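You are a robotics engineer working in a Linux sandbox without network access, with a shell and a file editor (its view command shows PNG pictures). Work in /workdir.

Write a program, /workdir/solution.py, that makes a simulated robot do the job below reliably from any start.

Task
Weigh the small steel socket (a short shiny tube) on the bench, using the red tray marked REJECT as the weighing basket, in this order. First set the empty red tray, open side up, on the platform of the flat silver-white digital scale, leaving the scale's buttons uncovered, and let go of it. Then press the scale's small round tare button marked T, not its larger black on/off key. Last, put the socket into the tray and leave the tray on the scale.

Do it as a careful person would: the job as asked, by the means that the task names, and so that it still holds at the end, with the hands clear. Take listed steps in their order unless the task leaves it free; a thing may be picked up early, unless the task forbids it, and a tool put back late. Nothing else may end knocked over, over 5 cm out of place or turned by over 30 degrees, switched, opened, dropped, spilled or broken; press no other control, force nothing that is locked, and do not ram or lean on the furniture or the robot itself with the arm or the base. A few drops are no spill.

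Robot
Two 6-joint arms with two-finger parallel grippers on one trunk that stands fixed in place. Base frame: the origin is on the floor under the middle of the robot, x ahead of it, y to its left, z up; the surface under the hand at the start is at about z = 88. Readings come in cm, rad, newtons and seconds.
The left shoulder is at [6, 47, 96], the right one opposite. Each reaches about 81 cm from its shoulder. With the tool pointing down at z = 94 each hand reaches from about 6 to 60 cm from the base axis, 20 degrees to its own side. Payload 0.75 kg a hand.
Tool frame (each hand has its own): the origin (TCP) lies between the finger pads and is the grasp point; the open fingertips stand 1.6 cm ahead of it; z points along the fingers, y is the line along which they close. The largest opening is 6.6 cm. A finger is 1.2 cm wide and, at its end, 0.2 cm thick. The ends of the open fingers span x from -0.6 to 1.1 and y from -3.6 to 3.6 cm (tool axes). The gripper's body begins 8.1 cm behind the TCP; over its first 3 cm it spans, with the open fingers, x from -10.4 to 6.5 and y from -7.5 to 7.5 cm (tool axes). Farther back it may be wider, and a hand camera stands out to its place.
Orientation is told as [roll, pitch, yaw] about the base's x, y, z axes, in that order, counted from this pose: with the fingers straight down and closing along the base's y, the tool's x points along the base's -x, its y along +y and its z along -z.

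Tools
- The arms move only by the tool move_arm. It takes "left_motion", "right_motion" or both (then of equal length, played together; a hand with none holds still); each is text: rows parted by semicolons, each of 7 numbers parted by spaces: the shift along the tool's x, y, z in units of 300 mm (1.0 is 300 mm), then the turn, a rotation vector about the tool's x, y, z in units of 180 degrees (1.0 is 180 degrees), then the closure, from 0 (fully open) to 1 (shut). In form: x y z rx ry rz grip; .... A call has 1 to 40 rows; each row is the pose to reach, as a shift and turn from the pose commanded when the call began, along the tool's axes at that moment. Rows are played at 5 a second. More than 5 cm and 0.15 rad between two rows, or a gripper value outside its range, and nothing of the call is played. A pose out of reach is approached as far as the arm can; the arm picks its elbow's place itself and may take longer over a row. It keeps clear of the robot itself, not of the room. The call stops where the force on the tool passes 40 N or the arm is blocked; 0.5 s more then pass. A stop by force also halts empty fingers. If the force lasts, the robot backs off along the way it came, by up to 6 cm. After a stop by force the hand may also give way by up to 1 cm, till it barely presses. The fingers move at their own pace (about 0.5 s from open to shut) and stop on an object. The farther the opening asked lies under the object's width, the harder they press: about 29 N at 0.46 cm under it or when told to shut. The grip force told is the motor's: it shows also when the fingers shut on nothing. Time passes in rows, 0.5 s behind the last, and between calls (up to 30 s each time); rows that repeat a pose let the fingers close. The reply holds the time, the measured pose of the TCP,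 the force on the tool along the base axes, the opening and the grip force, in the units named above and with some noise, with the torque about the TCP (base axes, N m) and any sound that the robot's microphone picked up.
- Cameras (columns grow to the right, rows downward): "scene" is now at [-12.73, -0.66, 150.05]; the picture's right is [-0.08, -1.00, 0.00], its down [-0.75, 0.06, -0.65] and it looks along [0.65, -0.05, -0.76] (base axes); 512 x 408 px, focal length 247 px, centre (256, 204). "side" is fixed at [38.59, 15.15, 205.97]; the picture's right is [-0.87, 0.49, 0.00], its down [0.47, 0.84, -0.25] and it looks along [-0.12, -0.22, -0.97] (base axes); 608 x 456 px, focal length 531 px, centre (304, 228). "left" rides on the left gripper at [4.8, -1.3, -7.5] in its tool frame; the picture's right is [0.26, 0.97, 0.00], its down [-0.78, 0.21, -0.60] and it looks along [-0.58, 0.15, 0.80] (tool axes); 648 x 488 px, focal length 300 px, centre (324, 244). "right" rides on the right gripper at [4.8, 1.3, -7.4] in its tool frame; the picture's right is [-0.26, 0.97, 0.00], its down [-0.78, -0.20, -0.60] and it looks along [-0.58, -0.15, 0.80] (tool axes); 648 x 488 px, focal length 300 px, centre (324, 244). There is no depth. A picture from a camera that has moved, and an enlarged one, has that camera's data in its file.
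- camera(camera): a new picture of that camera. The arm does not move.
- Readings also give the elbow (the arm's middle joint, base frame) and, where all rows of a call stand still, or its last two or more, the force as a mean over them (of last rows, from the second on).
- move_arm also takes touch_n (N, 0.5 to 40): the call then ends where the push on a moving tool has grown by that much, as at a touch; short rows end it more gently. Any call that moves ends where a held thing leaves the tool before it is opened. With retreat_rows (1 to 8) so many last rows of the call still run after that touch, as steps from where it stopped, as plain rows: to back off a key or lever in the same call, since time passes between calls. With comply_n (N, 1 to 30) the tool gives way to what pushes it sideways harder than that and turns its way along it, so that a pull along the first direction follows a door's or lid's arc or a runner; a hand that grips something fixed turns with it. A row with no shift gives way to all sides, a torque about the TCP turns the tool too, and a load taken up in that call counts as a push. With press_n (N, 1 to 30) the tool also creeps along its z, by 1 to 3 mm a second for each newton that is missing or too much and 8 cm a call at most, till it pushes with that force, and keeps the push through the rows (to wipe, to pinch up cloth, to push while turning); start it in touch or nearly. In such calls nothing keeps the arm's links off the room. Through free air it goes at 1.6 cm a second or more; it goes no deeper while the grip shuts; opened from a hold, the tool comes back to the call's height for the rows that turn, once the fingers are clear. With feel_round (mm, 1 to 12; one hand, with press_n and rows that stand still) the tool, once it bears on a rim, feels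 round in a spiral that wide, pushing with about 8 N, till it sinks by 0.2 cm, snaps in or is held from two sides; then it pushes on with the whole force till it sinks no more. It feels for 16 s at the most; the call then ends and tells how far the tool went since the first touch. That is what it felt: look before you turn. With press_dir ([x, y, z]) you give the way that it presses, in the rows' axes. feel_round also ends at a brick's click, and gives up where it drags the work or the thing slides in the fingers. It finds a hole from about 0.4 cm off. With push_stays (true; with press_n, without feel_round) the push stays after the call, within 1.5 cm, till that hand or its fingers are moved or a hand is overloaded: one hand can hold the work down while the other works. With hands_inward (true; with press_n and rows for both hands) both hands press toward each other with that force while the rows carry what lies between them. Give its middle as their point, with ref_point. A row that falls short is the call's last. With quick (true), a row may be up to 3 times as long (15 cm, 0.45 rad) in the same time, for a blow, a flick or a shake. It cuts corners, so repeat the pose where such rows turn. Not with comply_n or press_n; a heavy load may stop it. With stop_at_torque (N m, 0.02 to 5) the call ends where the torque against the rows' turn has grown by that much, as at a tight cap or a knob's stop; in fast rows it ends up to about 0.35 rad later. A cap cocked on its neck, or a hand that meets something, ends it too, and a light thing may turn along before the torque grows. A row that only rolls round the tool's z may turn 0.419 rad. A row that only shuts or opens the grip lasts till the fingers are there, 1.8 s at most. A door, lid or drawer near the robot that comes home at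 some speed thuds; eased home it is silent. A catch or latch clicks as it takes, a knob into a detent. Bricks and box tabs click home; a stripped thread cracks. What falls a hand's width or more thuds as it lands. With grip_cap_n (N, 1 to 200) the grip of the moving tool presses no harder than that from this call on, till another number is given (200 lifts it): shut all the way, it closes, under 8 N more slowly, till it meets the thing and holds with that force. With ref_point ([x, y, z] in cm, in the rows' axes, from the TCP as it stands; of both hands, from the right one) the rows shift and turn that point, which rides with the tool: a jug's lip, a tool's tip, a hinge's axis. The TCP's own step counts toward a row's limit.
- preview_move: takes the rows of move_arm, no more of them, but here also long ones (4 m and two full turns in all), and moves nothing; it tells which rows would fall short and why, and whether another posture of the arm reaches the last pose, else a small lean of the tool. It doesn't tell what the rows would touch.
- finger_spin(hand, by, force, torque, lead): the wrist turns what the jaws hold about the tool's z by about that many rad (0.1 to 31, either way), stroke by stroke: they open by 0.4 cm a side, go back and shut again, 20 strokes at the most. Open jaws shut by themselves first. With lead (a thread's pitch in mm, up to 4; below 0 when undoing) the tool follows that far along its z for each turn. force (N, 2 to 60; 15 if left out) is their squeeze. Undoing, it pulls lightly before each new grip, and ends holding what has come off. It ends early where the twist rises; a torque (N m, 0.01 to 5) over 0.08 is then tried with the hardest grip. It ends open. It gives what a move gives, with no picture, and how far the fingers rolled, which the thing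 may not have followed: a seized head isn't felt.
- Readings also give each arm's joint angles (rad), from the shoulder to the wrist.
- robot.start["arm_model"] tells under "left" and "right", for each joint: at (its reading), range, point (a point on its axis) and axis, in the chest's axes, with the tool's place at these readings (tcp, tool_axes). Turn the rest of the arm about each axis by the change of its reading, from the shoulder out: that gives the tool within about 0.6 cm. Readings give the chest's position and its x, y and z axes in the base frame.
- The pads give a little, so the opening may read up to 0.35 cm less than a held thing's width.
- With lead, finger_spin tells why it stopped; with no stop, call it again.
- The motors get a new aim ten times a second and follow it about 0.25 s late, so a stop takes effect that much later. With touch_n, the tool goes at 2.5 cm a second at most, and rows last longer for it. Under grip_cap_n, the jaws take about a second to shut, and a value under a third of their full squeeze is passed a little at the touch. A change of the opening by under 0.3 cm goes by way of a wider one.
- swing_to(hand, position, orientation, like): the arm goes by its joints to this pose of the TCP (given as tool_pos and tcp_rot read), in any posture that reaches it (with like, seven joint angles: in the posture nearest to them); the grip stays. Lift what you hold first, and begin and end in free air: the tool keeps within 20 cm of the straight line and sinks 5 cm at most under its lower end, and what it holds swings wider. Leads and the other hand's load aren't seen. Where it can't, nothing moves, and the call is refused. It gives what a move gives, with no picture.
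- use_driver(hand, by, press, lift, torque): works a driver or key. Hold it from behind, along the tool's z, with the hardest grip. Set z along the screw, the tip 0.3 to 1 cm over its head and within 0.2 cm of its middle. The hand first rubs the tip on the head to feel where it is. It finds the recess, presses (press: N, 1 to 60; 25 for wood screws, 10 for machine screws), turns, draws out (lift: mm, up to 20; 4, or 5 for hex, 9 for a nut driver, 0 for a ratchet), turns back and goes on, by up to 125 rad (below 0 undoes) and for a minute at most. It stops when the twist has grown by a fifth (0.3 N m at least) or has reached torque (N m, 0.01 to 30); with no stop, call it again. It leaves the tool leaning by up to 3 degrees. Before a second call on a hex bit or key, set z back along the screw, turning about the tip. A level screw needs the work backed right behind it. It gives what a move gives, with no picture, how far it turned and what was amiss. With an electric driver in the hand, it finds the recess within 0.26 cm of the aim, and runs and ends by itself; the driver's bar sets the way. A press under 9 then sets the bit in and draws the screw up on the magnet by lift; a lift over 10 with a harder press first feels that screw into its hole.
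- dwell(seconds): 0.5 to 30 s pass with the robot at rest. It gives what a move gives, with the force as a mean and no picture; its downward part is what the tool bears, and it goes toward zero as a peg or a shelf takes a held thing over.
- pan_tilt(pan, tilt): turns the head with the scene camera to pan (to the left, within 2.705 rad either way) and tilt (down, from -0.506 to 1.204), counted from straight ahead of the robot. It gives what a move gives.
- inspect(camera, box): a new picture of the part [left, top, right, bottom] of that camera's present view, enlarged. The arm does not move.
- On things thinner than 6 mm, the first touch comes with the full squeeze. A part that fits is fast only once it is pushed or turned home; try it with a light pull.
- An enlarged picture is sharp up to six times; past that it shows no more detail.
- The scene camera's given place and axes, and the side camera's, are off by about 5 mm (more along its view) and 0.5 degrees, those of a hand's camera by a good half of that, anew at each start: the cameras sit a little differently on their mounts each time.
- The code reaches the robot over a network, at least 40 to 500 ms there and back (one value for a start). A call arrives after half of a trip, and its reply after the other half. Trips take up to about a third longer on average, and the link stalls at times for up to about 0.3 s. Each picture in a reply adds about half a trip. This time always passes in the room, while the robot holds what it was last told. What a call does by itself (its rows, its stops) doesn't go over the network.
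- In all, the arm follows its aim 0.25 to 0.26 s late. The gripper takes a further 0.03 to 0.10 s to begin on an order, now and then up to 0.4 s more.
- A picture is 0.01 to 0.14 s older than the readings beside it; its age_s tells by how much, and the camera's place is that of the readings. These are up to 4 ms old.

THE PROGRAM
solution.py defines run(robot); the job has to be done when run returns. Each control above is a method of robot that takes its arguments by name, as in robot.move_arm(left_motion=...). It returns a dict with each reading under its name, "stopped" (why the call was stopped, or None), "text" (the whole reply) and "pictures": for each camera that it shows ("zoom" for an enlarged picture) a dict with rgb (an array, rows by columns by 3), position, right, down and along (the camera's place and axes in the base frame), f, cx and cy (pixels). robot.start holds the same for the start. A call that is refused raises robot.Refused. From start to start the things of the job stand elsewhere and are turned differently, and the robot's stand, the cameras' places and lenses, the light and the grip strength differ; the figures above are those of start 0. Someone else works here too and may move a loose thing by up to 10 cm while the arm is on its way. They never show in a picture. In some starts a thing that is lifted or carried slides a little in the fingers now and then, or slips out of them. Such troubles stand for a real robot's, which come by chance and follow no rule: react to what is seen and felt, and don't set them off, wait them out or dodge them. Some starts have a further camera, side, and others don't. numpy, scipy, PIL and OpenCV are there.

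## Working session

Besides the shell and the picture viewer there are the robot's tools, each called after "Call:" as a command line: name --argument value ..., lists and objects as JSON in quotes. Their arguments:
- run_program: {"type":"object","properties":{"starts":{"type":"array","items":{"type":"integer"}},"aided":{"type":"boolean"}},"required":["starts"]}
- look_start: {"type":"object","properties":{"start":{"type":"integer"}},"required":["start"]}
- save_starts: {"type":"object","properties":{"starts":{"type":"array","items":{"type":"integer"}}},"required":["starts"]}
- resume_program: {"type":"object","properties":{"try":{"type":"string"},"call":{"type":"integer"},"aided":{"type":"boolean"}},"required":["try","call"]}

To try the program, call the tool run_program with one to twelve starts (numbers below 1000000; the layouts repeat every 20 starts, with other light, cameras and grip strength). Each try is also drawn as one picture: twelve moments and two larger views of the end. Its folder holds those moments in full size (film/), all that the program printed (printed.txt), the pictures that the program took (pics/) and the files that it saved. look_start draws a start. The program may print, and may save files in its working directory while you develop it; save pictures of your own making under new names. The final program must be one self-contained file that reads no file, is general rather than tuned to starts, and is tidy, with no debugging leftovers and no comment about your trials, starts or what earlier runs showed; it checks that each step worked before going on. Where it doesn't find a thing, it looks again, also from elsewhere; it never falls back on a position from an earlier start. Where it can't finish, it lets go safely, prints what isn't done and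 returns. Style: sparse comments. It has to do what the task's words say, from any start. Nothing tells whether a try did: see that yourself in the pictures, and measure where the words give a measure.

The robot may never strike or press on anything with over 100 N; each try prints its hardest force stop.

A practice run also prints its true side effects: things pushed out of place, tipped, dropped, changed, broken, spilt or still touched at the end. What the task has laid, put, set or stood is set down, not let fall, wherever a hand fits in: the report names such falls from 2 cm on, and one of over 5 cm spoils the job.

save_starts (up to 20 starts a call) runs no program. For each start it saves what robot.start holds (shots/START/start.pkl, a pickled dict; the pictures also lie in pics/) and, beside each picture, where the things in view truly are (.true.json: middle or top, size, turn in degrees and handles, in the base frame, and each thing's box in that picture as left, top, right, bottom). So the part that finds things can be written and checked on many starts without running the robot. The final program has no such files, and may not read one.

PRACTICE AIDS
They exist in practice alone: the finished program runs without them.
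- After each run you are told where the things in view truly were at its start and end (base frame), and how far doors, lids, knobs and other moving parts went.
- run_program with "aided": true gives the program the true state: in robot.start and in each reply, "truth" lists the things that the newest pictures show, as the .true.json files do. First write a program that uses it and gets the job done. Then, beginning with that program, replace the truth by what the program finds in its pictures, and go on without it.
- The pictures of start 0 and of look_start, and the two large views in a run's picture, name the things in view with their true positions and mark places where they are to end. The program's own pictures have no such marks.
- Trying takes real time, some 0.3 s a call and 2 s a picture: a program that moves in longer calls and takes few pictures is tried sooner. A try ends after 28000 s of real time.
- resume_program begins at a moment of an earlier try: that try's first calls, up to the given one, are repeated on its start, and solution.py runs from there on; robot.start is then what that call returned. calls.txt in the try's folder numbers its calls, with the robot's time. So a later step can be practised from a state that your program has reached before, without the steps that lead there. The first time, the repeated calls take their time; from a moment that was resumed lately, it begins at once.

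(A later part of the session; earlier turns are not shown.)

```bash
cd /workdir && ls && cat build.py devwrap.txt && cat src/a_base.py src/b_tray.py
```

```text
__pycache__
build.py
camerr.py
core.py
dev.py
devwrap.txt
lib0.py
lm.py
mont.py
pics
runs
shots
solution.py
src
start0
summ.py
t1.py
t2.py
t3.py
t4.py
import glob,sys,re
src=''.join(open(f).read() for f in sorted(glob.glob('/workdir/src/*.py')))
open('/workdir/core.py','w').write(src+open('/workdir/devwrap.txt').read())
if __name__=='__main__':
    if sys.argv[1]=='dev': out=open('/workdir/core.py').read()+(open(sys.argv[2]).read() if len(sys.argv)>2 else '')
    else: out=''.join(l for l in src.splitlines(True) if not re.match(r'\s*(note\(|DEBUG[.\[])',l))
    compile(out,'solution.py','exec'); open('/workdir/solution.py','w').write(out)

DEBUG={}
import pickle as _pk, traceback as _tb
_OUT=[]; _LOG=[]; _CLOCK=[0]
def note(*a):
    with np.printoptions(precision=2,suppress=True,linewidth=300):
        def f(x):
            if isinstance(x,(float,np.floating)): return f'{x:.2f}'
            if isinstance(x,Round): return f'<{x.middle} r{x.radius:.3f} hex{x.hexagon:.3f} ov{x.oval:.3f} ro{x.roughness:.3f} c{x.contrast:.2f}>'
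            if isinstance(x,(list,tuple)): return '('+' '.join(map(f,x))+')'
            return str(x)
        _OUT.append(f'{_CLOCK[0]:.0f}s #{len(_LOG)-1} '+' '.join(map(f,a)))
class _Rec:
    def __init__(s,robot):
        s._r=robot; s.start=robot.start; s.Refused=robot.Refused; s.known={t['name']:t for t in robot.start.get('truth',[])}; s.last=robot.start
    def __getattr__(s,name):
        def call(**kw):
            r=getattr(s._r,name)(**kw)
            if 'clock' in r: _CLOCK[0]=r['clock']
            if 'left_tool_pos' in r: s.last=r
            for t in r.get('truth',[]): s.known[t['name']]=t
            for p in r.get('pictures',{}).values():
                _LOG.append((kw.get('camera','')+':'+'>'.join(f.name for f in _tb.extract_stack()[-6:-1]),p,dict(s.known),{k:v for k,v in s.last.items() if k not in('pictures','truth','text')}))
            return r
        return call
_run=run
def run(robot):
    try: _run(_Rec(robot))
    finally:
        open('out.txt','w').write('\n'.join(_OUT)+'\n'); _pk.dump(_LOG,open('log.pkl','wb'))
"""Weigh a socket: set the red tray on the scale, press tare, put the socket into the tray."""
import itertools
from dataclasses import dataclass

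import cv2
import numpy as np
from scipy import ndimage
from scipy.optimize import least_squares
from scipy.spatial.transform import Rotation

# Lengths are in cm, angles in rad.
BENCH_Z = 88.0

TRAY_HALF, TRAY_FOOT_HALF, TRAY_HEIGHT, TRAY_CORNER = 12.95, 12.4, 5.0, 1.8
TRAY_RIM, TRAY_FLOOR, TRAY_WALL_AT = 0.75, 0.4, 12.3

SCALE_HALF = np.array([14.5, 12.0])
SCALE_TOP = BENCH_Z + 1.8
BUTTON_ROW, BUTTON_GAP = -11.1, 15.6
TARE_RADIUS, TARE_TOP = 0.9, SCALE_TOP + 0.3

SOCKET_RADIUS, SOCKET_LENGTH, SOCKET_HOLE = 0.92, 2.8, 0.68

FULL_OPENING = 6.6
FINGER_CORNER = np.array([0.85, 0.08, 1.6])

# The tray goes a little behind the platform's middle, off the buttons, and towards the hand that holds it.
TRAY_PLACE = np.array([3.9, 2.8, TRAY_HEIGHT])
TRAVEL_Z = BENCH_Z + 17
HEAD_VIEWS = [(0.0, 0.9), (0.35, 0.85), (-0.35, 0.85), (0.0, 1.05)]

DOWN = np.diag([-1.0, 1.0, -1.0])
UP = np.array([0.0, 0.0, 1.0])


class Failure(Exception):
    pass


def turn(roll=0.0, pitch=0.0, yaw=0.0):
    return Rotation.from_euler("xyz", [roll, pitch, yaw]).as_matrix()


def rotvec(matrix):
    return Rotation.from_matrix(matrix).as_rotvec()


def wrap(angle, period):
    return (angle + period / 2) % period - period / 2


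def at_height(point, z):
    return np.array([point[0], point[1], z])


def circle(count):
    angles = np.arange(count) * 2 * np.pi / count
    return np.stack([np.cos(angles), np.sin(angles), np.zeros(count)], -1)


def box_distance(points, half, corner):
    """Signed distance of points (x, y) from a rounded rectangle about the origin."""
    q = np.abs(points[..., :2]) - (half - corner)
    return np.linalg.norm(np.maximum(q, 0), axis=-1) + np.minimum(q.max(-1), 0) - corner


@dataclass
class Pose:
    pos: np.ndarray
    rot: np.ndarray

    def to_base(self, points):
        return self.pos + np.asarray(points, float) @ self.rot.T

    def to_local(self, points):
        return (np.asarray(points, float) - self.pos) @ self.rot

    def shifted(self, shift):
        return Pose(self.pos + shift, self.rot)

    def nudged(self, change):
        return Pose(self.pos + change[:3], Rotation.from_rotvec(change[3:]).as_matrix() @ self.rot)

    @property
    def yaw(self):
        return np.arctan2(self.rot[1, 0], self.rot[0, 0])

    @property
    def tilt(self):
        return np.arccos(np.clip(abs(self.rot[2, 2]), 0, 1))


class Picture:
    def __init__(self, data):
        self.rgb = np.asarray(data["rgb"], np.float32)
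        self.gray = self.rgb.mean(-1)
        axes = np.stack([data["right"], data["down"], data["along"]], -1)
        self.camera = Pose(np.array(data["position"], float), Rotation.from_matrix(axes).as_matrix())
        self.focal = data["f"]
        self.centre = np.array([data["cx"], data["cy"]]) - 0.5

    def project(self, points):
        local = self.camera.to_local(points)
        return self.centre + self.focal * local[..., :2] / np.maximum(local[..., 2:], 1e-3)

    def rays(self, pixels):
        flat = (np.asarray(pixels, float) - self.centre) / self.focal
        return np.concatenate([flat, np.ones_like(flat[..., :1])], -1) @ self.camera.rot.T

    def on_level(self, pixels, z):
        rays = self.rays(pixels)
        return self.camera.pos + rays * (z - self.camera.pos[2]) / rays[..., 2:]

    def on_plane(self, pixels, pose, z=0.0):
        """Where the pixels' rays meet the plane at local height z of a pose, in its axes."""
        eye, rays = pose.to_local(self.camera.pos), self.rays(pixels) @ pose.rot
        return eye + rays * (z - eye[2]) / rays[..., 2:]

    def sample(self, channel, points):
        pixels = self.project(points)
        return ndimage.map_coordinates(channel, [pixels[..., 1], pixels[..., 0]], order=1, cval=np.nan)

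    def edges(self, channel, points, normals, reach, blur):
        """Pixel and height of the channel's largest step up along each normal."""
        steps = np.arange(-reach, reach + 1e-6, blur / 3)
        lines = points[:, None] + steps[:, None] * normals[:, None]
        rise = ndimage.gaussian_filter1d(self.sample(channel, lines), 3, order=1, mode="nearest")
        rise = np.nan_to_num(rise) * 3 * np.sqrt(2 * np.pi)
        best = (rise * (1 - 0.3 * (steps / reach) ** 2)).argmax(1)
        rows = np.arange(len(points))
        return self.project(lines[rows, best]), rise[rows, best]

    def red(self):
        r, g, b = np.moveaxis(cv2.GaussianBlur(self.rgb, (0, 0), 0.8), -1, 0)
        return (r > 0.46 * (r + g + b + 20)) & (g - b < 0.25 * (r - b)) & (r > 70)


def ground_grid(centre, half, step, z):
    x = np.arange(-half[0], half[0] + 1e-6, step) + centre[0]
    y = np.arange(-half[1], half[1] + 1e-6, step) + centre[1]
    return np.stack(np.broadcast_arrays(x[:, None], y[None, :], z), -1)


def robust_fit(residuals, count, scale):
    return least_squares(residuals, np.zeros(count), loss="cauchy", f_scale=scale).x


# ---- Seeing the tray. Its pose is that of the middle of its rim. ----

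def largest_patch(mask):
    labels, count = ndimage.label(ndimage.binary_opening(mask))
    if count == 0:
        return labels > 0
    return labels == 1 + np.bincount(labels.ravel())[1:].argmax()


def convex_outline(mask):
    """The pixels of a mask's border that lie on its convex hull, and which of them face down."""
    hull = np.zeros(mask.shape, np.uint8)
    if mask.any():
        cv2.fillConvexPoly(hull, cv2.convexHull(np.argwhere(mask)[:, ::-1].astype(np.int32)), 1)
    border = mask & ~ndimage.binary_erosion(mask, border_value=1)
    border &= ~ndimage.binary_erosion(hull, iterations=3, border_value=1)
    rows, cols = np.nonzero(border)
    rise, across = np.gradient(ndimage.gaussian_filter(hull.astype(float), 4))
    faces_down = -rise[rows, cols] > 0.6 * np.abs(across[rows, cols])
    return np.c_[cols, rows].astype(float)[::2], faces_down[::2]


def off_rim(picture, pixels, tray):
    return box_distance(picture.on_plane(pixels, tray), TRAY_HALF, TRAY_CORNER)


def off_silhouette(picture, pixels, tray):
    foot = box_distance(picture.on_plane(pixels, tray, -TRAY_HEIGHT), TRAY_FOOT_HALF, TRAY_CORNER)
    return np.minimum(off_rim(picture, pixels, tray), foot)


def rim_points():
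    """Points round the rim's outer edge and their outward normals, side by side."""
    straight = TRAY_HALF - TRAY_CORNER
    bend = np.radians([30, 10] + [0] * 26 + [10, 30]) * np.repeat([-1, 1], 15)
    normals = np.c_[np.cos(bend), np.sin(bend), np.zeros(30)]
    along = np.clip(np.linspace(-1.16, 1.16, 30), -1, 1) * straight
    points = np.c_[np.full(30, straight), along, np.zeros(30)] + TRAY_CORNER * normals
    quarters = [turn(yaw=k * np.pi / 2).T for k in range(4)]
    return np.vstack([points @ q for q in quarters]), np.vstack([normals @ q for q in quarters])


def spot_tray(picture):
    """A rough pose from the largest red patch within reach."""
    grid = ground_grid((40, 0), (30, 70), 0.5, BENCH_Z + TRAY_HEIGHT / 2)
    patch = largest_patch(picture.sample(picture.red().astype(np.float32), grid) > 0.5)
    if patch.sum() * 0.25 < TRAY_HALF ** 2:
        return None
    centre, _, degrees = cv2.minAreaRect(grid[patch][:, :2].astype(np.float32))
    return Pose(at_height(centre, BENCH_Z + TRAY_HEIGHT), turn(yaw=wrap(np.radians(degrees), np.pi / 2)))


def fit_tray(picture, guess):
    """The tray's full pose in an enlarged scene picture, or None if its rim is not there."""
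    red = largest_patch(picture.red())
    if red.sum() < 3000:
        return None
    light = np.percentile(picture.gray[red], 90)
    shade = np.clip(np.where(red, picture.gray, 0) / light, 0.4, None)

    def refit(pose, misses, scale):
        def residuals(change):
            return np.r_[misses(pose.nudged(change)), 0.1 * scale * change[:3], scale * change[3:]]
        return pose.nudged(robust_fit(residuals, 6, scale))

    # The scale mirrors the near wall, so on that side only the lit rim is trusted.
    far, down = convex_outline(red)
    far = far[~down]
    near, down = convex_outline(largest_patch(cv2.GaussianBlur(shade, (0, 0), 1) > 0.75))
    near = near[down]
    pose = guess
    for scale in (1.5, 0.3):
        pose = refit(pose, lambda p: np.r_[off_silhouette(picture, far, p), off_rim(picture, near, p)], scale)

    outer, normals = rim_points()
    points, normals = np.r_[outer, outer - TRAY_RIM * normals], np.r_[-normals, normals]
    inset = np.repeat([0.0, TRAY_RIM], len(outer))
    for reach in (0.9, 0.5):
        pixels, rise = picture.edges(shade, pose.to_base(points), normals @ pose.rot.T, reach, 0.1)
        seen = rise > 0.1
        pose = refit(pose, lambda p: off_rim(picture, pixels[seen], p) + inset[seen], 0.08)
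    good = seen & (np.abs(off_rim(picture, pixels, pose) + inset) < 0.15)
    sides = good.reshape(2, 4, -1).any(0).sum(1)
    DEBUG.update(pixels=pixels, good=good, outline=np.r_[far, near], sides=sides, rms=np.median(np.abs(off_rim(picture, pixels, pose) + inset)[good]))
    if sides.min() < 3 or sides.sum() < 65 or pose.tilt > 0.6:
        return None
    return Pose(pose.pos, pose.rot @ turn(yaw=wrap(pose.yaw, np.pi / 2) - pose.yaw))


def fit_wall(picture, tray):
    """The tray, shifted sideways and turned so that its left wall lies where a hand's camera sees it."""
    pixels, _ = convex_outline(largest_patch(picture.red()))
    local = picture.on_plane(pixels, tray)
    pixels = pixels[(picture.rays(pixels)[:, 2] < 0) & (np.abs(local[:, 0]) < 8) & (np.abs(local[:, 1] - TRAY_HALF) < 5)]
    if len(pixels) < 25:
        return None
    middle = np.array([0, TRAY_HALF, 0])

    def moved(change):
        rot = turn(yaw=change[1]) @ tray.rot
        return Pose(tray.to_base(middle + [0, change[0], 0]) - rot @ middle, rot)

    change = robust_fit(lambda c: np.r_[off_silhouette(picture, pixels, moved(c)), 0.05 * c[0], c[1]], 2, 0.2)
    fits = np.abs(off_silhouette(picture, pixels, moved(change))) < 0.2
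    DEBUG.update(outline=pixels, change=change, fits=fits.mean())
    return moved(change) if fits.mean() > 0.6 and abs(change[1]) < 0.25 else None
```

```bash
cd /workdir && cat src/c_scale.py src/d_round.py
```

```text
# ---- Seeing the scale. Its pose is that of the middle of its top, x away from the buttons. ----

def disc(radius):
    size = 2 * int(radius) + 1
    return cv2.getStructuringElement(cv2.MORPH_ELLIPSE, (size, size))


def peaks(score, grid, spacing, count, floor=-np.inf):
    score, found = score.copy(), []
    while len(found) < count and score.max() > floor:
        found.append(grid[np.unravel_index(score.argmax(), score.shape)])
        score[np.linalg.norm(grid - found[-1], axis=-1) < spacing] = -np.inf
    return found


def spot_scale(picture):
    """The middles of the palest scale-sized patches within reach."""
    grid = ground_grid((40, 0), (30, 70), 0.5, SCALE_TOP)
    pale = np.nan_to_num(picture.sample(picture.rgb.min(-1), grid))
    return peaks(ndimage.uniform_filter(pale, 44, mode="constant"), grid, 20, 5)


def dark_discs(picture, near, half):
    """Pixel and diameter of each round dark spot of a button's size at the height of the scale."""
    step = 0.06
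    grid = ground_grid(near, (half, half), step, TARE_TOP)
    view = np.nan_to_num(picture.sample(picture.rgb[..., 0], grid))
    ground = cv2.morphologyEx(view, cv2.MORPH_CLOSE, np.ones((int(3.4 / step),) * 2, np.uint8))
    found = []
    for darkness in (0.55, 0.45, 0.65, 0.35):
        spots = cv2.morphologyEx((view < darkness * ground).astype(np.uint8), cv2.MORPH_CLOSE, disc(0.2 / step))
        spots = ndimage.binary_fill_holes(spots).astype(np.uint8)
        labels, _ = ndimage.label(cv2.morphologyEx(spots, cv2.MORPH_OPEN, disc(0.5 / step)))
        for number, box in enumerate(ndimage.find_objects(labels), 1):
            points = grid[box][labels[box] == number]
            middle, diameter = points.mean(0), 2 * step * np.sqrt(len(points) / np.pi)
            is_round = np.linalg.norm(points - middle, axis=1).max() < 0.65 * diameter
            if is_round and 1.5 < diameter < 2.8 and all(np.linalg.norm(middle - m) > 1 for m, _ in found):
                found.append((middle, diameter))
    return [(picture.project(middle), diameter) for middle, diameter in found]


def fit_scale(picture, near):
    """The scale's pose from its pair of buttons, the smaller on the right; None if they are not there."""
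    spots = dark_discs(picture, near, 22)
    DEBUG.update(spots=spots)
    best, best_light = None, 0.0
    for (tare, tare_size), (key, key_size) in itertools.permutations(spots, 2):
        tare, key = picture.on_level(tare, SCALE_TOP + 0.15), picture.on_level(key, SCALE_TOP + 0.35)
        gap = np.linalg.norm(key - tare)
        if abs(gap - BUTTON_GAP) > 0.6 or tare_size > 2.1 or key_size < max(2.05, 1.12 * tare_size):
            continue
        rot = turn(yaw=np.arctan2(tare[0] - key[0], key[1] - tare[1]))
        scale = Pose(at_height((tare + key) / 2 - BUTTON_ROW * rot[:, 0], SCALE_TOP), rot)
        strip = scale.to_base(ground_grid((BUTTON_ROW - 2.2, 0), (0.5, 10), 0.5, 0))
        light = np.percentile(np.nan_to_num(picture.sample(picture.rgb[..., 0], strip)), 20)
        if light > max(best_light, 0.35 * np.percentile(picture.gray, 90)):
            best, best_light = scale, light
            DEBUG.update(gap=gap, sizes=(tare_size, key_size), light=light)
    return best


def tare_button(scale):
    return at_height(scale.to_base([BUTTON_ROW, -BUTTON_GAP / 2, 0]), TARE_TOP)


# ---- Seeing small things: the tare button, the socket and the fingertips. ----

@dataclass
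class Round:
    """A dark round or hexagonal spot, as it shows on an assumed level."""
    middle: np.ndarray
    radius: float
    hexagon: float
    oval: float
    roughness: float
    contrast: float

    def ranged(self, picture, true_radius):
        """Its place with the distance taken from its size, which a tilted camera does not spoil."""
        return picture.camera.pos + (self.middle - picture.camera.pos) * true_radius / self.radius


def fit_round(picture, channel, middle, radius):
    spokes = circle(72)
    logs = np.log(channel + 10)
    radii = np.full(len(spokes), radius)
    for reach in (0.4, 0.3, 0.2, 0.15):
        pixels, rise = picture.edges(logs, middle + radii[:, None] * spokes, spokes, reach * radius, 0.04 * radius)
        rim = picture.on_level(pixels[rise > 0.04], middle[2]) - middle
        if len(rim) < 40:
            return None
        sight = middle - picture.camera.pos
        across = np.arctan2(sight[1], sight[0]) + np.pi / 2

        def waves(points):
            angle = np.arctan2(points[:, 1], points[:, 0]) - across
            return np.stack([np.cos(k * angle - p) for k in (0, 1, 2, 6) for p in (0, np.pi / 2)], -1)

        basis, lengths = waves(rim), np.linalg.norm(rim, axis=1) - radius
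        terms = robust_fit(lambda t: np.r_[basis @ t - lengths, 0.1 * t], 8, 0.04 * radius)
        roughness = np.percentile(np.abs(basis @ terms - lengths), 70) / radius
        middle = middle + turn(yaw=across) @ [terms[2], terms[3], 0]
        terms[2:4] = 0
        radii = radius + waves(spokes) @ terms
    hexagon, oval = np.hypot(*terms[6:]) / radius, np.hypot(*terms[4:6]) / radius
    return Round(middle, radius + terms[0] + terms[4], hexagon, oval, roughness, np.percentile(rise, 25))


def hole_score(picture, grid, step, radius):
    """How much darker a disc is than the ring round it, at each point of the grid."""
    view = np.log(picture.sample(picture.gray, grid) + 10)
    unseen = ndimage.maximum_filter(np.isnan(view), int(3 * radius / step))
    view = np.nan_to_num(view)
    kernel = disc(0.75 * radius / step).astype(np.float32)
    inside = cv2.filter2D(view, -1, kernel / kernel.sum())
    soft = cv2.GaussianBlur(view, (0, 0), 0.08 * radius / step)
    ring = [np.roll(soft, np.round(s[:2] * 1.22 * radius / step).astype(int), (0, 1)) for s in circle(16)]
    return np.where(unseen, 0, np.sort(ring, 0)[2:8].mean(0) - inside)


def standing_sockets(picture, near, half, level=BENCH_Z):
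    """The hexagonal holes of a socket's size at the height of its top, the cleanest first."""
    step = 0.08
    grid = ground_grid(near, (half, half), step, level + SOCKET_LENGTH)
    found = []
    for middle in peaks(hole_score(picture, grid, step, SOCKET_HOLE), grid, 1.5, 10, 0.08):
        hole = fit_round(picture, picture.gray, middle, SOCKET_HOLE)
        DEBUG.setdefault("holes", []).append(hole)
        if (hole and abs(hole.radius / SOCKET_HOLE - 1) < 0.2 and 0.028 < hole.hexagon < 0.075
                and hole.oval < 0.1 and hole.roughness < 0.035 and hole.contrast > 0.1):
            found.append(hole)
    return sorted(found, key=lambda hole: hole.roughness)


def clutter(picture, grid):
    """Which points of a grid at the bench's height do not show bare bench."""
    view = np.stack([picture.sample(picture.rgb[..., k], grid) for k in range(3)], -1)
    seen = np.isfinite(view).all(-1)
    view = np.log(cv2.GaussianBlur(np.nan_to_num(view), (0, 0), 1) + 10)
    light, tint = view.mean(-1), view[..., 0] - view[..., 2]
    plain = seen & (np.abs(tint) < 0.3)
    if not plain.any():
        return seen
    return seen & ((light < np.percentile(light[plain], 60) - 0.6) | (np.abs(tint - np.median(tint[plain])) > 0.15))


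def stands_free(picture, place):
    """Whether bare bench shows on the camera's side of a small thing."""
    grid = ground_grid(place, (5, 5), 0.15, BENCH_Z)
    offsets = grid - at_height(place, BENCH_Z)
    reach = np.linalg.norm(offsets, axis=-1)
    front = (reach > 1.5) & (reach < 2.6) & (offsets @ (picture.camera.pos - place) > 0)
    view = np.log(np.nan_to_num(picture.sample(picture.gray, grid)) + 10)
    sharp = ndimage.gaussian_gradient_magnitude(view, 0.8) > 0.08
    DEBUG.update(free=(sharp[front].mean().round(2), clutter(picture, grid)[front].mean().round(2)))
    return sharp[front].mean() < 0.2 and clutter(picture, grid)[front].mean() < 0.35


def shows_in_tray(picture, tray):
    """Whether something that is not red lies on the tray's floor."""
    step = 0.1
    floor = tray.to_base(ground_grid((0, 0), (TRAY_HALF - 1.2,) * 2, step, TRAY_FLOOR - TRAY_HEIGHT + SOCKET_RADIUS))
    open_to_view = box_distance(picture.on_plane(picture.project(floor), tray), TRAY_HALF, TRAY_CORNER) < -0.4
    foreign = open_to_view & (picture.sample(picture.red().astype(np.float32), floor) < 0.5)
    DEBUG.update(area=largest_patch(foreign).sum() * step ** 2)
    return 0.6 < largest_patch(foreign).sum() * step ** 2 < 15


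def sight_tare(picture, near):
    """The middle of the tare button's top in a picture of the hand's camera."""
    spots = [picture.on_level(pixel, TARE_TOP) for pixel, size in dark_discs(picture, near, 6) if size < 2.25]
    for spot in sorted(spots, key=lambda s: np.linalg.norm(s - near)) + [at_height(near, TARE_TOP)]:
        button = fit_round(picture, picture.rgb[..., 0], spot, TARE_RADIUS)
        DEBUG.update(button=button)
        if button and abs(button.radius / TARE_RADIUS - 1) < 0.2 and button.roughness < 0.04:
            return button.ranged(picture, TARE_RADIUS) + 0.15 * UP
    return None


def mount_offset(picture, tool, opening):
    """How far a hand's camera sits from its given place, in tool axes, by the open fingers' tips."""
    value = cv2.GaussianBlur(picture.rgb.max(-1), (0, 0), 0.7)
    pixels = np.moveaxis(np.indices(value.shape)[::-1], 0, -1)
    corners = np.array([FINGER_CORNER * [1, side, 1] + [0, side * opening / 2, 0] for side in (-1, 1)])
    tips = []
    for corner in corners:
        middle = picture.project(tool.to_base(corner))
        outward = picture.project(tool.to_base(corner + [0.1, -0.07 * np.sign(corner[1]), 0])) - middle
        window = np.linalg.norm(pixels - middle, axis=-1) < 0.11 * picture.focal
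        dark, light = np.percentile(value[window], [3, 70])
        finger = pixels[largest_patch(window & (value < dark + 0.4 * (light - dark)))]
        if light < 2 * dark or len(finger) < 30:
            return None
        tips.append(finger[np.argsort(finger @ outward)[-3:]].mean(0))
    eye, rays = tool.to_local(picture.camera.pos), picture.rays(tips) @ tool.rot
    fit = least_squares(lambda t: np.cross(corners - eye - t, rays).ravel(), np.zeros(3))
    DEBUG.update(mount=(fit.x.round(2), np.abs(fit.fun).max().round(3)))
    return fit.x if np.abs(fit.fun).max() < 0.08 and np.abs(fit.x).max() < 1 else None
```

```bash
cd /workdir && cat src/e_rig.py src/f_job.py
```

```text
# ---- The robot. ----

class Hand:
    def __init__(self, rig, side):
        self.rig, self.side = rig, side
        self.sign = 1 if side == "left" else -1
        self.aim, self.grip = self.pose, 0.0
        self.home = Pose(np.array([26.0, self.sign * 54.0, BENCH_Z + 25]), DOWN)
        self.mount = None
        model = rig.reading["arm_model"][side]
        shoulder, elbow, wrist = (np.array(model["point"][k]) for k in (1, 3, 5))
        self.shoulder = shoulder + rig.reading["chest position"]
        self.length = np.linalg.norm(elbow - shoulder) + np.linalg.norm(wrist - elbow)
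        self.tool_length = np.linalg.norm(wrist - model["tcp"])

    def read(self, name):
        return self.rig.reading[f"{self.side}_{name}"]

    @property
    def pose(self):
        return Pose(np.array(self.read("tool_pos")), turn(*self.read("tcp_rot")) @ DOWN)

    def holds(self, least, most):
        return self.grip == 1 and least < self.read("opening") < most

    def spare_reach(self, pose):
        return self.length - np.linalg.norm(pose.to_base([0, 0, -self.tool_length]) - self.shoulder)

    def move(self, goal, step=3.5, rest=0, **options):
        """Go straight to a commanded pose; False if the move was stopped."""
        shift, swing = self.aim.to_local(goal.pos), rotvec(self.aim.rot.T @ goal.rot)
        count = int(np.ceil(max(np.linalg.norm(shift) / step, np.linalg.norm(swing) / 0.09, 1)))
        parts = np.arange(1, count + 1) / count
        if count > 3 and not options:
            parts = np.arange(1, count + 3) / (count + 2)
            parts -= 0.6 * np.sin(2 * np.pi * parts) / (2 * np.pi) * min(1, 4 / count + 0.2)
        if len(parts) + rest > 40:
            halfway = Pose(self.aim.to_base(shift / 2), self.aim.rot @ Rotation.from_rotvec(swing / 2).as_matrix())
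            return self.move(halfway, step, **options) and self.move(goal, step, rest, **options)
        rows = [np.r_[shift * t / 30, swing * t / np.pi, self.grip] for t in np.r_[parts, np.ones(rest)]]
        motion = "; ".join(" ".join(f"{value:.5f}" for value in row) for row in rows)
        reply = self.rig.act("move_arm", **{f"{self.side}_motion": motion}, **options)
        note(self.side, "to", goal.pos, "lag", self.pose.pos - goal.pos, "F", self.read("ft_force"), "open", self.read("opening"), reply["stopped"] and reply["stopped"][:110], reply.get("heard"))
        self.aim = self.pose if reply["stopped"] else goal
        return not reply["stopped"]

    def reach(self, goal, step=2.0, **options):
        """Like move, but allowing for how far the soft arm trails its command."""
        lag = np.clip(self.pose.pos - self.aim.pos, -0.8, 0.8)
        return self.move(goal.shifted(-lag), step, **options)

    def rise(self, height):
        self.move(self.aim.shifted(height * UP), step=2.0)

    def set_opening(self, opening):
        self.grip = float(np.clip(1 - opening / FULL_OPENING, 0, 1))
        self.move(self.aim, rest=3)

    def travel(self, goal, height=TRAVEL_Z):
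        """Go to a pose by way of a safe height."""
        height = max(height, goal.pos[2])
        if self.spare_reach(goal) < 0.5:
            raise Failure(f"the {self.side} hand cannot reach {np.round(goal.pos)}")
        for _ in range(3):
            if np.linalg.norm((self.aim.pos - goal.pos)[:2]) > 4:
                if self.aim.pos[2] < min(height, TRAVEL_Z) - 1:
                    self.rise(min(height, TRAVEL_Z) - self.aim.pos[2])
                if height > goal.pos[2] + 0.5 and not self.move(Pose(at_height(goal.pos, height), goal.rot)):
                    continue
            if self.move(goal):
                return
        raise Failure(f"the way of the {self.side} hand is blocked")

    def park(self):
        if np.linalg.norm(self.aim.pos - self.home.pos) > 1:
            self.travel(self.home)

    def look(self, close_to=None, half=0):
        """A picture of this hand's camera, enlarged round a point if one is given."""
        picture = self.rig.picture(self.side)
        if self.mount is None and self.read("opening") > FULL_OPENING - 0.2:
            self.mount = mount_offset(picture, self.pose, self.read("opening"))
            note("mount", self.mount, DEBUG.get("mount"))
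        if close_to is not None:
            picture = self.rig.enlarged(self.side, picture, close_to, half)
        if self.mount is not None:
            picture.camera = picture.camera.shifted(self.pose.rot @ self.mount)
        return picture


class Rig:
    def __init__(self, robot):
        self.robot, self.reading = robot, dict(robot.start)
        self.left, self.right = Hand(self, "left"), Hand(self, "right")
        self.wide, self.heard = None, ""
        self.trim = np.zeros(6)

    def act(self, name, **arguments):
        reply = getattr(self.robot, name)(**arguments)
        self.reading.update(reply)
        self.heard = str(reply.get("heard") or "")
        return reply

    def picture(self, camera):
        return Picture(self.robot.camera(camera=camera)["pictures"][camera])

    def enlarged(self, camera, whole, middle, half):
        corners = whole.project(ground_grid(middle, (half, half), 2 * half, middle[2])).reshape(-1, 2)
        size = np.array(whole.gray.shape[::-1])
        low = np.clip(corners.min(0), 0, size - 40)
        high = np.clip(corners.max(0), low + 40, size)
        reply = self.robot.inspect(camera=camera, box=[int(value) for value in (*low, *high)])
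        return Picture(reply["pictures"]["zoom"])

    def turn_head(self, pan, tilt):
        self.act("pan_tilt", pan=pan, tilt=tilt)
        self.trim = np.zeros(6)
        self.scene()

    def scene(self, close_to=None, half=0):
        """A picture of the scene camera, enlarged round a point if one is given."""
        if close_to is None:
            picture = self.wide = self.picture("scene")
        else:
            picture = self.enlarged("scene", self.wide, close_to, half)
        picture.camera = picture.camera.nudged(self.trim)
        return picture

    def trim_scene(self, tray):
        """Take out the scene camera's errors of height and lean by a tray that stands on the bench."""
        lean = np.cross(tray.rot[:, 2], UP)
        eye = self.wide.camera.pos
        lift = BENCH_Z + TRAY_HEIGHT - (tray.pos + np.cross(lean, tray.pos - eye))[2]
        if np.linalg.norm(lean) < 0.035 and abs(lift) < 3.5:
            self.trim += np.r_[0, 0, lift, lean]
            note("trim", self.trim[2], np.degrees(self.trim[3:]))


# ---- The job. ----

def foot_corners(tray):
    return tray.to_base(ground_grid((0, 0), (TRAY_FOOT_HALF,) * 2, 2 * TRAY_FOOT_HALF, -TRAY_HEIGHT)).reshape(-1, 3)


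def well_placed(tray, scale):
    """Whether the tray stands flat on the platform with both buttons free."""
    buttons = scale.to_base([[BUTTON_ROW, side * BUTTON_GAP / 2, 0] for side in (-1, 1)])
    free = box_distance(tray.to_local(buttons), TRAY_HALF, TRAY_CORNER).min()
    off = scale.to_local(tray.pos) - TRAY_PLACE
    note("placed? off", off, "free", free, "yaw", np.degrees(tray.yaw - scale.yaw), "tilt", np.degrees(tray.tilt))
    return free > 1.4 and np.abs(off[:2]).max() < 1.6 and abs(off[2]) < 0.9 and tray.tilt < 0.035


class Job:
    def __init__(self, robot):
        self.rig = Rig(robot)
        self.left, self.right = self.rig.left, self.rig.right
        self.tray = self.scale = self.socket = None
        self.to_do = ["set the tray on the scale", "press the tare button", "put the socket into the tray"]

    def work(self):
        self.park()
        self.rig.turn_head(*HEAD_VIEWS[0])
        self.right.look()
        self.find_tray()
        self.rig.trim_scene(self.tray)
        self.find_tray()
        self.find_scale()
        self.socket = self.search_socket()
        for step in (self.place_tray, self.tare, self.load_socket):
            step()
            self.to_do.pop(0)

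    def park(self):
        for hand in (self.left, self.right):
            hand.park()

    def views(self):
        """Whole pictures of the bench: as the head stands, then with the hands away and from other angles."""
        yield self.rig.scene()
        self.park()
        for pan, tilt in HEAD_VIEWS:
            self.rig.turn_head(pan, tilt)
            yield self.rig.wide

    # -- The tray --

    def see_tray(self, guess):
        tray = fit_tray(self.rig.scene(guess.pos - 2 * UP, TRAY_HALF + 6), guess)
        note("tray", tray and (tray.pos.round(2), np.degrees(rotvec(tray.rot)).round(1)), DEBUG.get("sides"))
        return tray

    def find_tray(self):
        for view in self.views():
            guess = spot_tray(view)
            tray = guess and self.see_tray(guess)
            if tray:
                self.tray = tray
                return
        raise Failure("the red tray was not found")

    def find_scale(self):
        for view in self.views():
            for place in ([self.scale.pos] if self.scale else []) + spot_scale(view):
                scale = fit_scale(self.rig.scene(place, 19), place)
                if scale:
                    note("scale", scale.pos, np.degrees(scale.yaw), DEBUG["gap"], np.array(DEBUG["sizes"]))
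                    self.scale = scale
                    return
        raise Failure("the scale was not found")

    def tray_is_placed(self):
        self.find_tray()
        self.find_scale()
        return well_placed(self.tray, self.scale)

    def place_tray(self):
        for _ in range(6):
            if self.grasp_tray():
                self.carry_tray()
            self.let_go(self.left)
            self.left.park()
            if self.tray_is_placed():
                return
        raise Failure("the tray could not be set on the scale")

    def grasp_tray(self):
        """Take the middle of the left wall, with the wrist leaning back to gain reach."""
        hand = self.left

        def grasp(tray, above=0.0):
            return Pose(tray.to_base([0, TRAY_WALL_AT, above - 1.3]), tray.rot @ turn(pitch=-0.5) @ DOWN)

        def in_place():
            now = self.see_tray(self.tray)
            return now is not None and np.linalg.norm(now.pos - self.tray.pos) < 1.5

        hand.travel(grasp(self.tray, 8.5))
        wall = self.tray
        for above in (5.0, 0.0):
            wall = fit_wall(hand.look(), wall) if in_place() else None
            note("wall", wall is not None, DEBUG.get("change"), DEBUG.get("fits"))
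            if wall is None:
                return False
            hand.reach(grasp(wall, above), **({} if above else {"touch_n": 10}))
        if hand.pose.pos[2] > grasp(wall, 1.2).pos[2]:
            return False
        hand.set_opening(0)
        return hand.holds(0.12, 1.5)

    def steer_tray(self, goal, step):
        """Move the held tray towards a pose and see where it got; False if it is no longer held."""
        hand, tray = self.left, self.tray
        aim = Pose(goal.to_base(tray.to_local(hand.aim.pos)), goal.rot @ tray.rot.T @ hand.aim.rot)
        if hand.spare_reach(aim) < 0.3:
            raise Failure("the left hand cannot reach the scale")
        before = hand.pose
        hand.move(aim, step, rest=2)
        after = hand.pose
        expected = Pose(after.to_base(before.to_local(tray.pos)), after.rot @ before.rot.T @ tray.rot)
        self.tray = self.see_tray(expected) or expected
        return hand.holds(0.12, 1.5)

    def carry_tray(self):
        hand = self.left
        self.tray = self.see_tray(self.tray) or self.tray
        height = SCALE_TOP + TRAY_HEIGHT + 2.0

        # Held by one wall the tray droops, so it is lifted with its free side raised.
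        lifted = Pose(at_height(self.tray.pos - [1.0, 0, 0], height + 1.5), self.tray.rot @ turn(roll=-0.08))
        if not self.steer_tray(lifted, 0.8):
            return
        if abs(self.tray.to_local(hand.pose.pos)[0]) > 6 or self.tray.tilt > 0.35:
            return

        goal = Pose(self.scale.to_base(TRAY_PLACE), self.scale.rot @ turn(yaw=-self.scale.yaw + wrap(self.scale.yaw, np.pi / 2)))
        way = [Pose(at_height(goal.pos, height), goal.rot)]
        if self.scale.to_local(self.tray.pos)[1] > 22:
            way.insert(0, Pose(at_height(self.scale.to_base([2.3, 20, 0]), height), goal.rot))
        for pose in way:
            for _ in range(3):
                if foot_corners(self.tray)[:, 2].min() < SCALE_TOP + 1.0:
                    if not self.steer_tray(Pose(at_height(self.tray.pos, height + 0.5), turn(yaw=self.tray.yaw)), 0.8):
                        return
                    continue
                if not self.steer_tray(pose, 1.2):
                    return
                if np.linalg.norm((self.tray.pos - pose.pos)[:2]) < 3:
                    break

        self.scale = fit_scale(self.rig.scene(self.scale.pos, 19), self.scale.pos) or self.scale
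        goal = Pose(self.scale.to_base(TRAY_PLACE), turn(yaw=wrap(self.scale.yaw, np.pi / 2)))
        for _ in range(4):
            if not self.steer_tray(goal.shifted(0.9 * UP), 0.6):
                return
            if np.abs(foot_corners(self.tray) - foot_corners(goal))[:, :2].max() < 0.6:
                break
        for _ in range(3):
            if not self.steer_tray(goal.shifted(-0.25 * UP), 0.4):
                return
            gaps = foot_corners(self.tray)[:, 2] - SCALE_TOP
            note("gaps", gaps)
            if gaps.mean() < 0.35 and gaps.max() < 0.8:
                break

    def let_go(self, hand):
        """Lower whatever the hand holds till it rests, open, and lift the hand off."""
        if hand.holds(0.12, FULL_OPENING) and hand is self.left:
            under = SCALE_TOP if box_distance(self.scale.to_local(self.tray.pos), SCALE_HALF, 0) < TRAY_HALF else BENCH_Z
            if foot_corners(self.tray)[:, 2].min() > under + 0.6:
                self.steer_tray(Pose(at_height(self.tray.pos, under + TRAY_HEIGHT), turn(yaw=self.tray.yaw)), 0.5)
        if hand.grip > 0:
            hand.set_opening(FULL_OPENING)
        if hand.aim.pos[2] < TRAVEL_Z - 3:
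            hand.rise(TRAVEL_Z - 1 - hand.aim.pos[2])

    # -- The tare button --

    def tare(self):
        for force in (9, 12, 15, 18):
            clicked = self.press_tare(force)
            self.right.park()
            if not self.tray_is_placed():
                self.place_tray()
            elif clicked:
                return
        raise Failure("the tare button did not click")

    def press_tare(self, force):
        """Press with the shut fingertips, leaning away from the tray."""
        hand = self.right
        rot = self.scale.rot @ turn(pitch=-0.35) @ DOWN

        def over(button, back, above=0.0):
            return Pose(button - rot @ [0.55, 0, FINGER_CORNER[2] + back] + above * UP, rot)

        button = tare_button(self.scale)
        hand.grip = 1.0
        hand.travel(over(button, 9))
        for half, back, above in ((7, 4.5, 0), (2.5, 0.8, 1.0), (2.5, 0, 1.0)):
            button = sight_tare(hand.look(button, half), button)
            note("tare", button, DEBUG.get("button"))
            if button is None:
                return False
            hand.reach(over(button, back, above))
        hand.reach(over(button, 0, -1.2), step=0.3, touch_n=force)
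        heard = self.rig.heard
        hand.move(over(button, 9), step=2.0)
        return "click" in heard

    # -- The socket --

    def free_of_tray_and_scale(self, place):
        return (box_distance(self.scale.to_local(place), SCALE_HALF, 1.5) > 0.3
                and box_distance(self.tray.to_local(place), TRAY_HALF, TRAY_CORNER) > 0.3)

    def socket_in(self, picture, near, half):
        for hole in standing_sockets(picture, near, half):
            note("hole", hole, self.free_of_tray_and_scale(hole.middle), stands_free(picture, hole.middle), DEBUG["free"])
            if self.free_of_tray_and_scale(hole.middle) and stands_free(picture, hole.middle):
                return hole.middle
        return None

    def search_socket(self):
        """Go over the bench in enlarged scene pictures, from where the socket was seen last."""
        places = [np.array([x, y, BENCH_Z + 1.5]) for x in (29, 49) for y in range(-66, 1, 20)]
        first = self.scale.to_base([0, -25, 0]) if self.socket is None else self.socket
        places.sort(key=lambda place: np.linalg.norm(place - first))
        for place in ([] if self.socket is None else [self.socket]) + places:
            top = self.socket_in(self.rig.scene(place, 12), place, 14)
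            if top is not None:
                return top
        return None

    def grasp_yaw(self, top):
        """The heading at which the open fingers keep farthest from the socket's neighbours."""
        picture = self.rig.scene(top, 10)
        grid = ground_grid(top, (8, 8), 0.2, BENCH_Z)
        axis = picture.on_level(picture.project(top - np.linspace(0, SOCKET_LENGTH, 8)[:, None] * UP), BENCH_Z)
        own = np.linalg.norm(grid[..., None, :] - axis, axis=-1).min(-1) < 1.8
        taken = ndimage.binary_opening(clutter(picture, grid) & ~own, iterations=2)
        taken |= box_distance(self.scale.to_local(grid), SCALE_HALF, 1.5) < 0
        taken |= box_distance(self.tray.to_local(grid), TRAY_HALF, TRAY_CORNER) < 0.5
        others = grid[taken] - top

        def merit(yaw):
            room = box_distance(others @ turn(yaw=yaw), np.array([1.0, 4.0]), 0.5).min(initial=2.5)
            return room - 0.4 * abs(yaw - 0.3)

        note("merit", np.array([merit(y) for y in np.radians(np.arange(-50, 121, 10))]))
        return max(np.radians(np.arange(-50, 121, 10)), key=merit)

    def grasp_socket(self):
        hand = self.right
        top = self.socket
        rot = turn(pitch=-0.2, yaw=self.grasp_yaw(top)) @ DOWN

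        def grasp(top, above=0.0):
            return Pose(top - rot @ [0.25, 0, 0.6] + (above - 1.0) * UP, rot)

        def sight(near, half):
            picture = hand.look(near, half)
            holes = standing_sockets(picture, near, half, near[2] - SOCKET_LENGTH)
            note("sight", holes[:1], holes and holes[0].ranged(picture, SOCKET_HOLE))
            return holes[0].ranged(picture, SOCKET_HOLE) if holes else None

        hand.grip = 1 - 4.6 / FULL_OPENING
        hand.travel(grasp(top, 9))
        for half, above in ((6, 4.5), (3, 0.0)):
            top = sight(top, half)
            if top is None:
                return None
            hand.reach(grasp(top, above), **({} if above else {"step": 0.5, "touch_n": 8}))
        for _ in range(3):
            top = sight(top, 2.5)
            if top is None:
                return None
            miss = (grasp(top).pos - hand.pose.pos) @ rot
            note("miss", miss)
            if np.all(np.abs(miss) < [0.3, 0.35, 0.6]):
                break
            hand.reach(grasp(top), rest=2)
        hand.set_opening(0)
        return hand.pose if hand.holds(1.3, 3.2) else None

    def carry_socket(self, taken):
        hand = self.right
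        width = hand.read("opening")
        towards = at_height(hand.shoulder - self.tray.pos, 0)
        towards /= np.linalg.norm(towards)
        rot = turn(pitch=-0.2, yaw=np.arctan2(-towards[1], -towards[0])) @ DOWN
        rest_z = taken.pos[2] + SCALE_TOP + TRAY_FLOOR - BENCH_Z
        goal = Pose(at_height(self.tray.pos + 3.5 * towards, rest_z), rot)
        height = rest_z + TRAY_HEIGHT + 2.0
        for pose in (Pose(at_height(hand.aim.pos, height), hand.aim.rot), Pose(at_height(goal.pos, height), rot),
                     goal.shifted(1.5 * UP)):
            arrived = any(hand.move(pose, step=1.8) for _ in range(2) if hand.holds(1.3, 3.2))
            if not hand.holds(1.3, 3.2):
                return
            if not arrived:
                raise Failure("the way of the socket is blocked")
        for _ in range(3):
            hand.move(goal.shifted(-2.0 * UP), step=0.3, touch_n=5)
            note("set down at", hand.pose.pos[2] - rest_z)
            if hand.pose.pos[2] < rest_z + 1.0:
                break
            hand.move(hand.aim.shifted(-0.6 * UP))
        hand.set_opening(width + 2)
        hand.rise(TRAVEL_Z - hand.aim.pos[2])

    def load_socket(self):
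        for _ in range(6):
            seen = self.search_socket()
            self.socket = self.socket if seen is None else seen
            if self.socket is None:
                raise Failure("the socket was not found")
            taken = self.grasp_socket()
            if taken:
                self.carry_socket(taken)
            else:
                self.right.set_opening(4.6)
            self.right.park()
            placed = self.tray_is_placed()
            inside = shows_in_tray(self.rig.scene(self.tray.pos - 3 * UP, TRAY_HALF + 1), self.tray)
            note("inside", inside, DEBUG.get("area"))
            if inside:
                return
        raise Failure("the socket could not be put into the tray")


def run(robot):
    job = Job(robot)
    try:
        job.work()
    except (Failure, robot.Refused) as reason:
        print(f"Stopped: {reason}. Not done: {', '.join(job.to_do)}.")
    else:
        print("Done: the tray is on the scale, the scale was tared and the socket is in the tray.")
```

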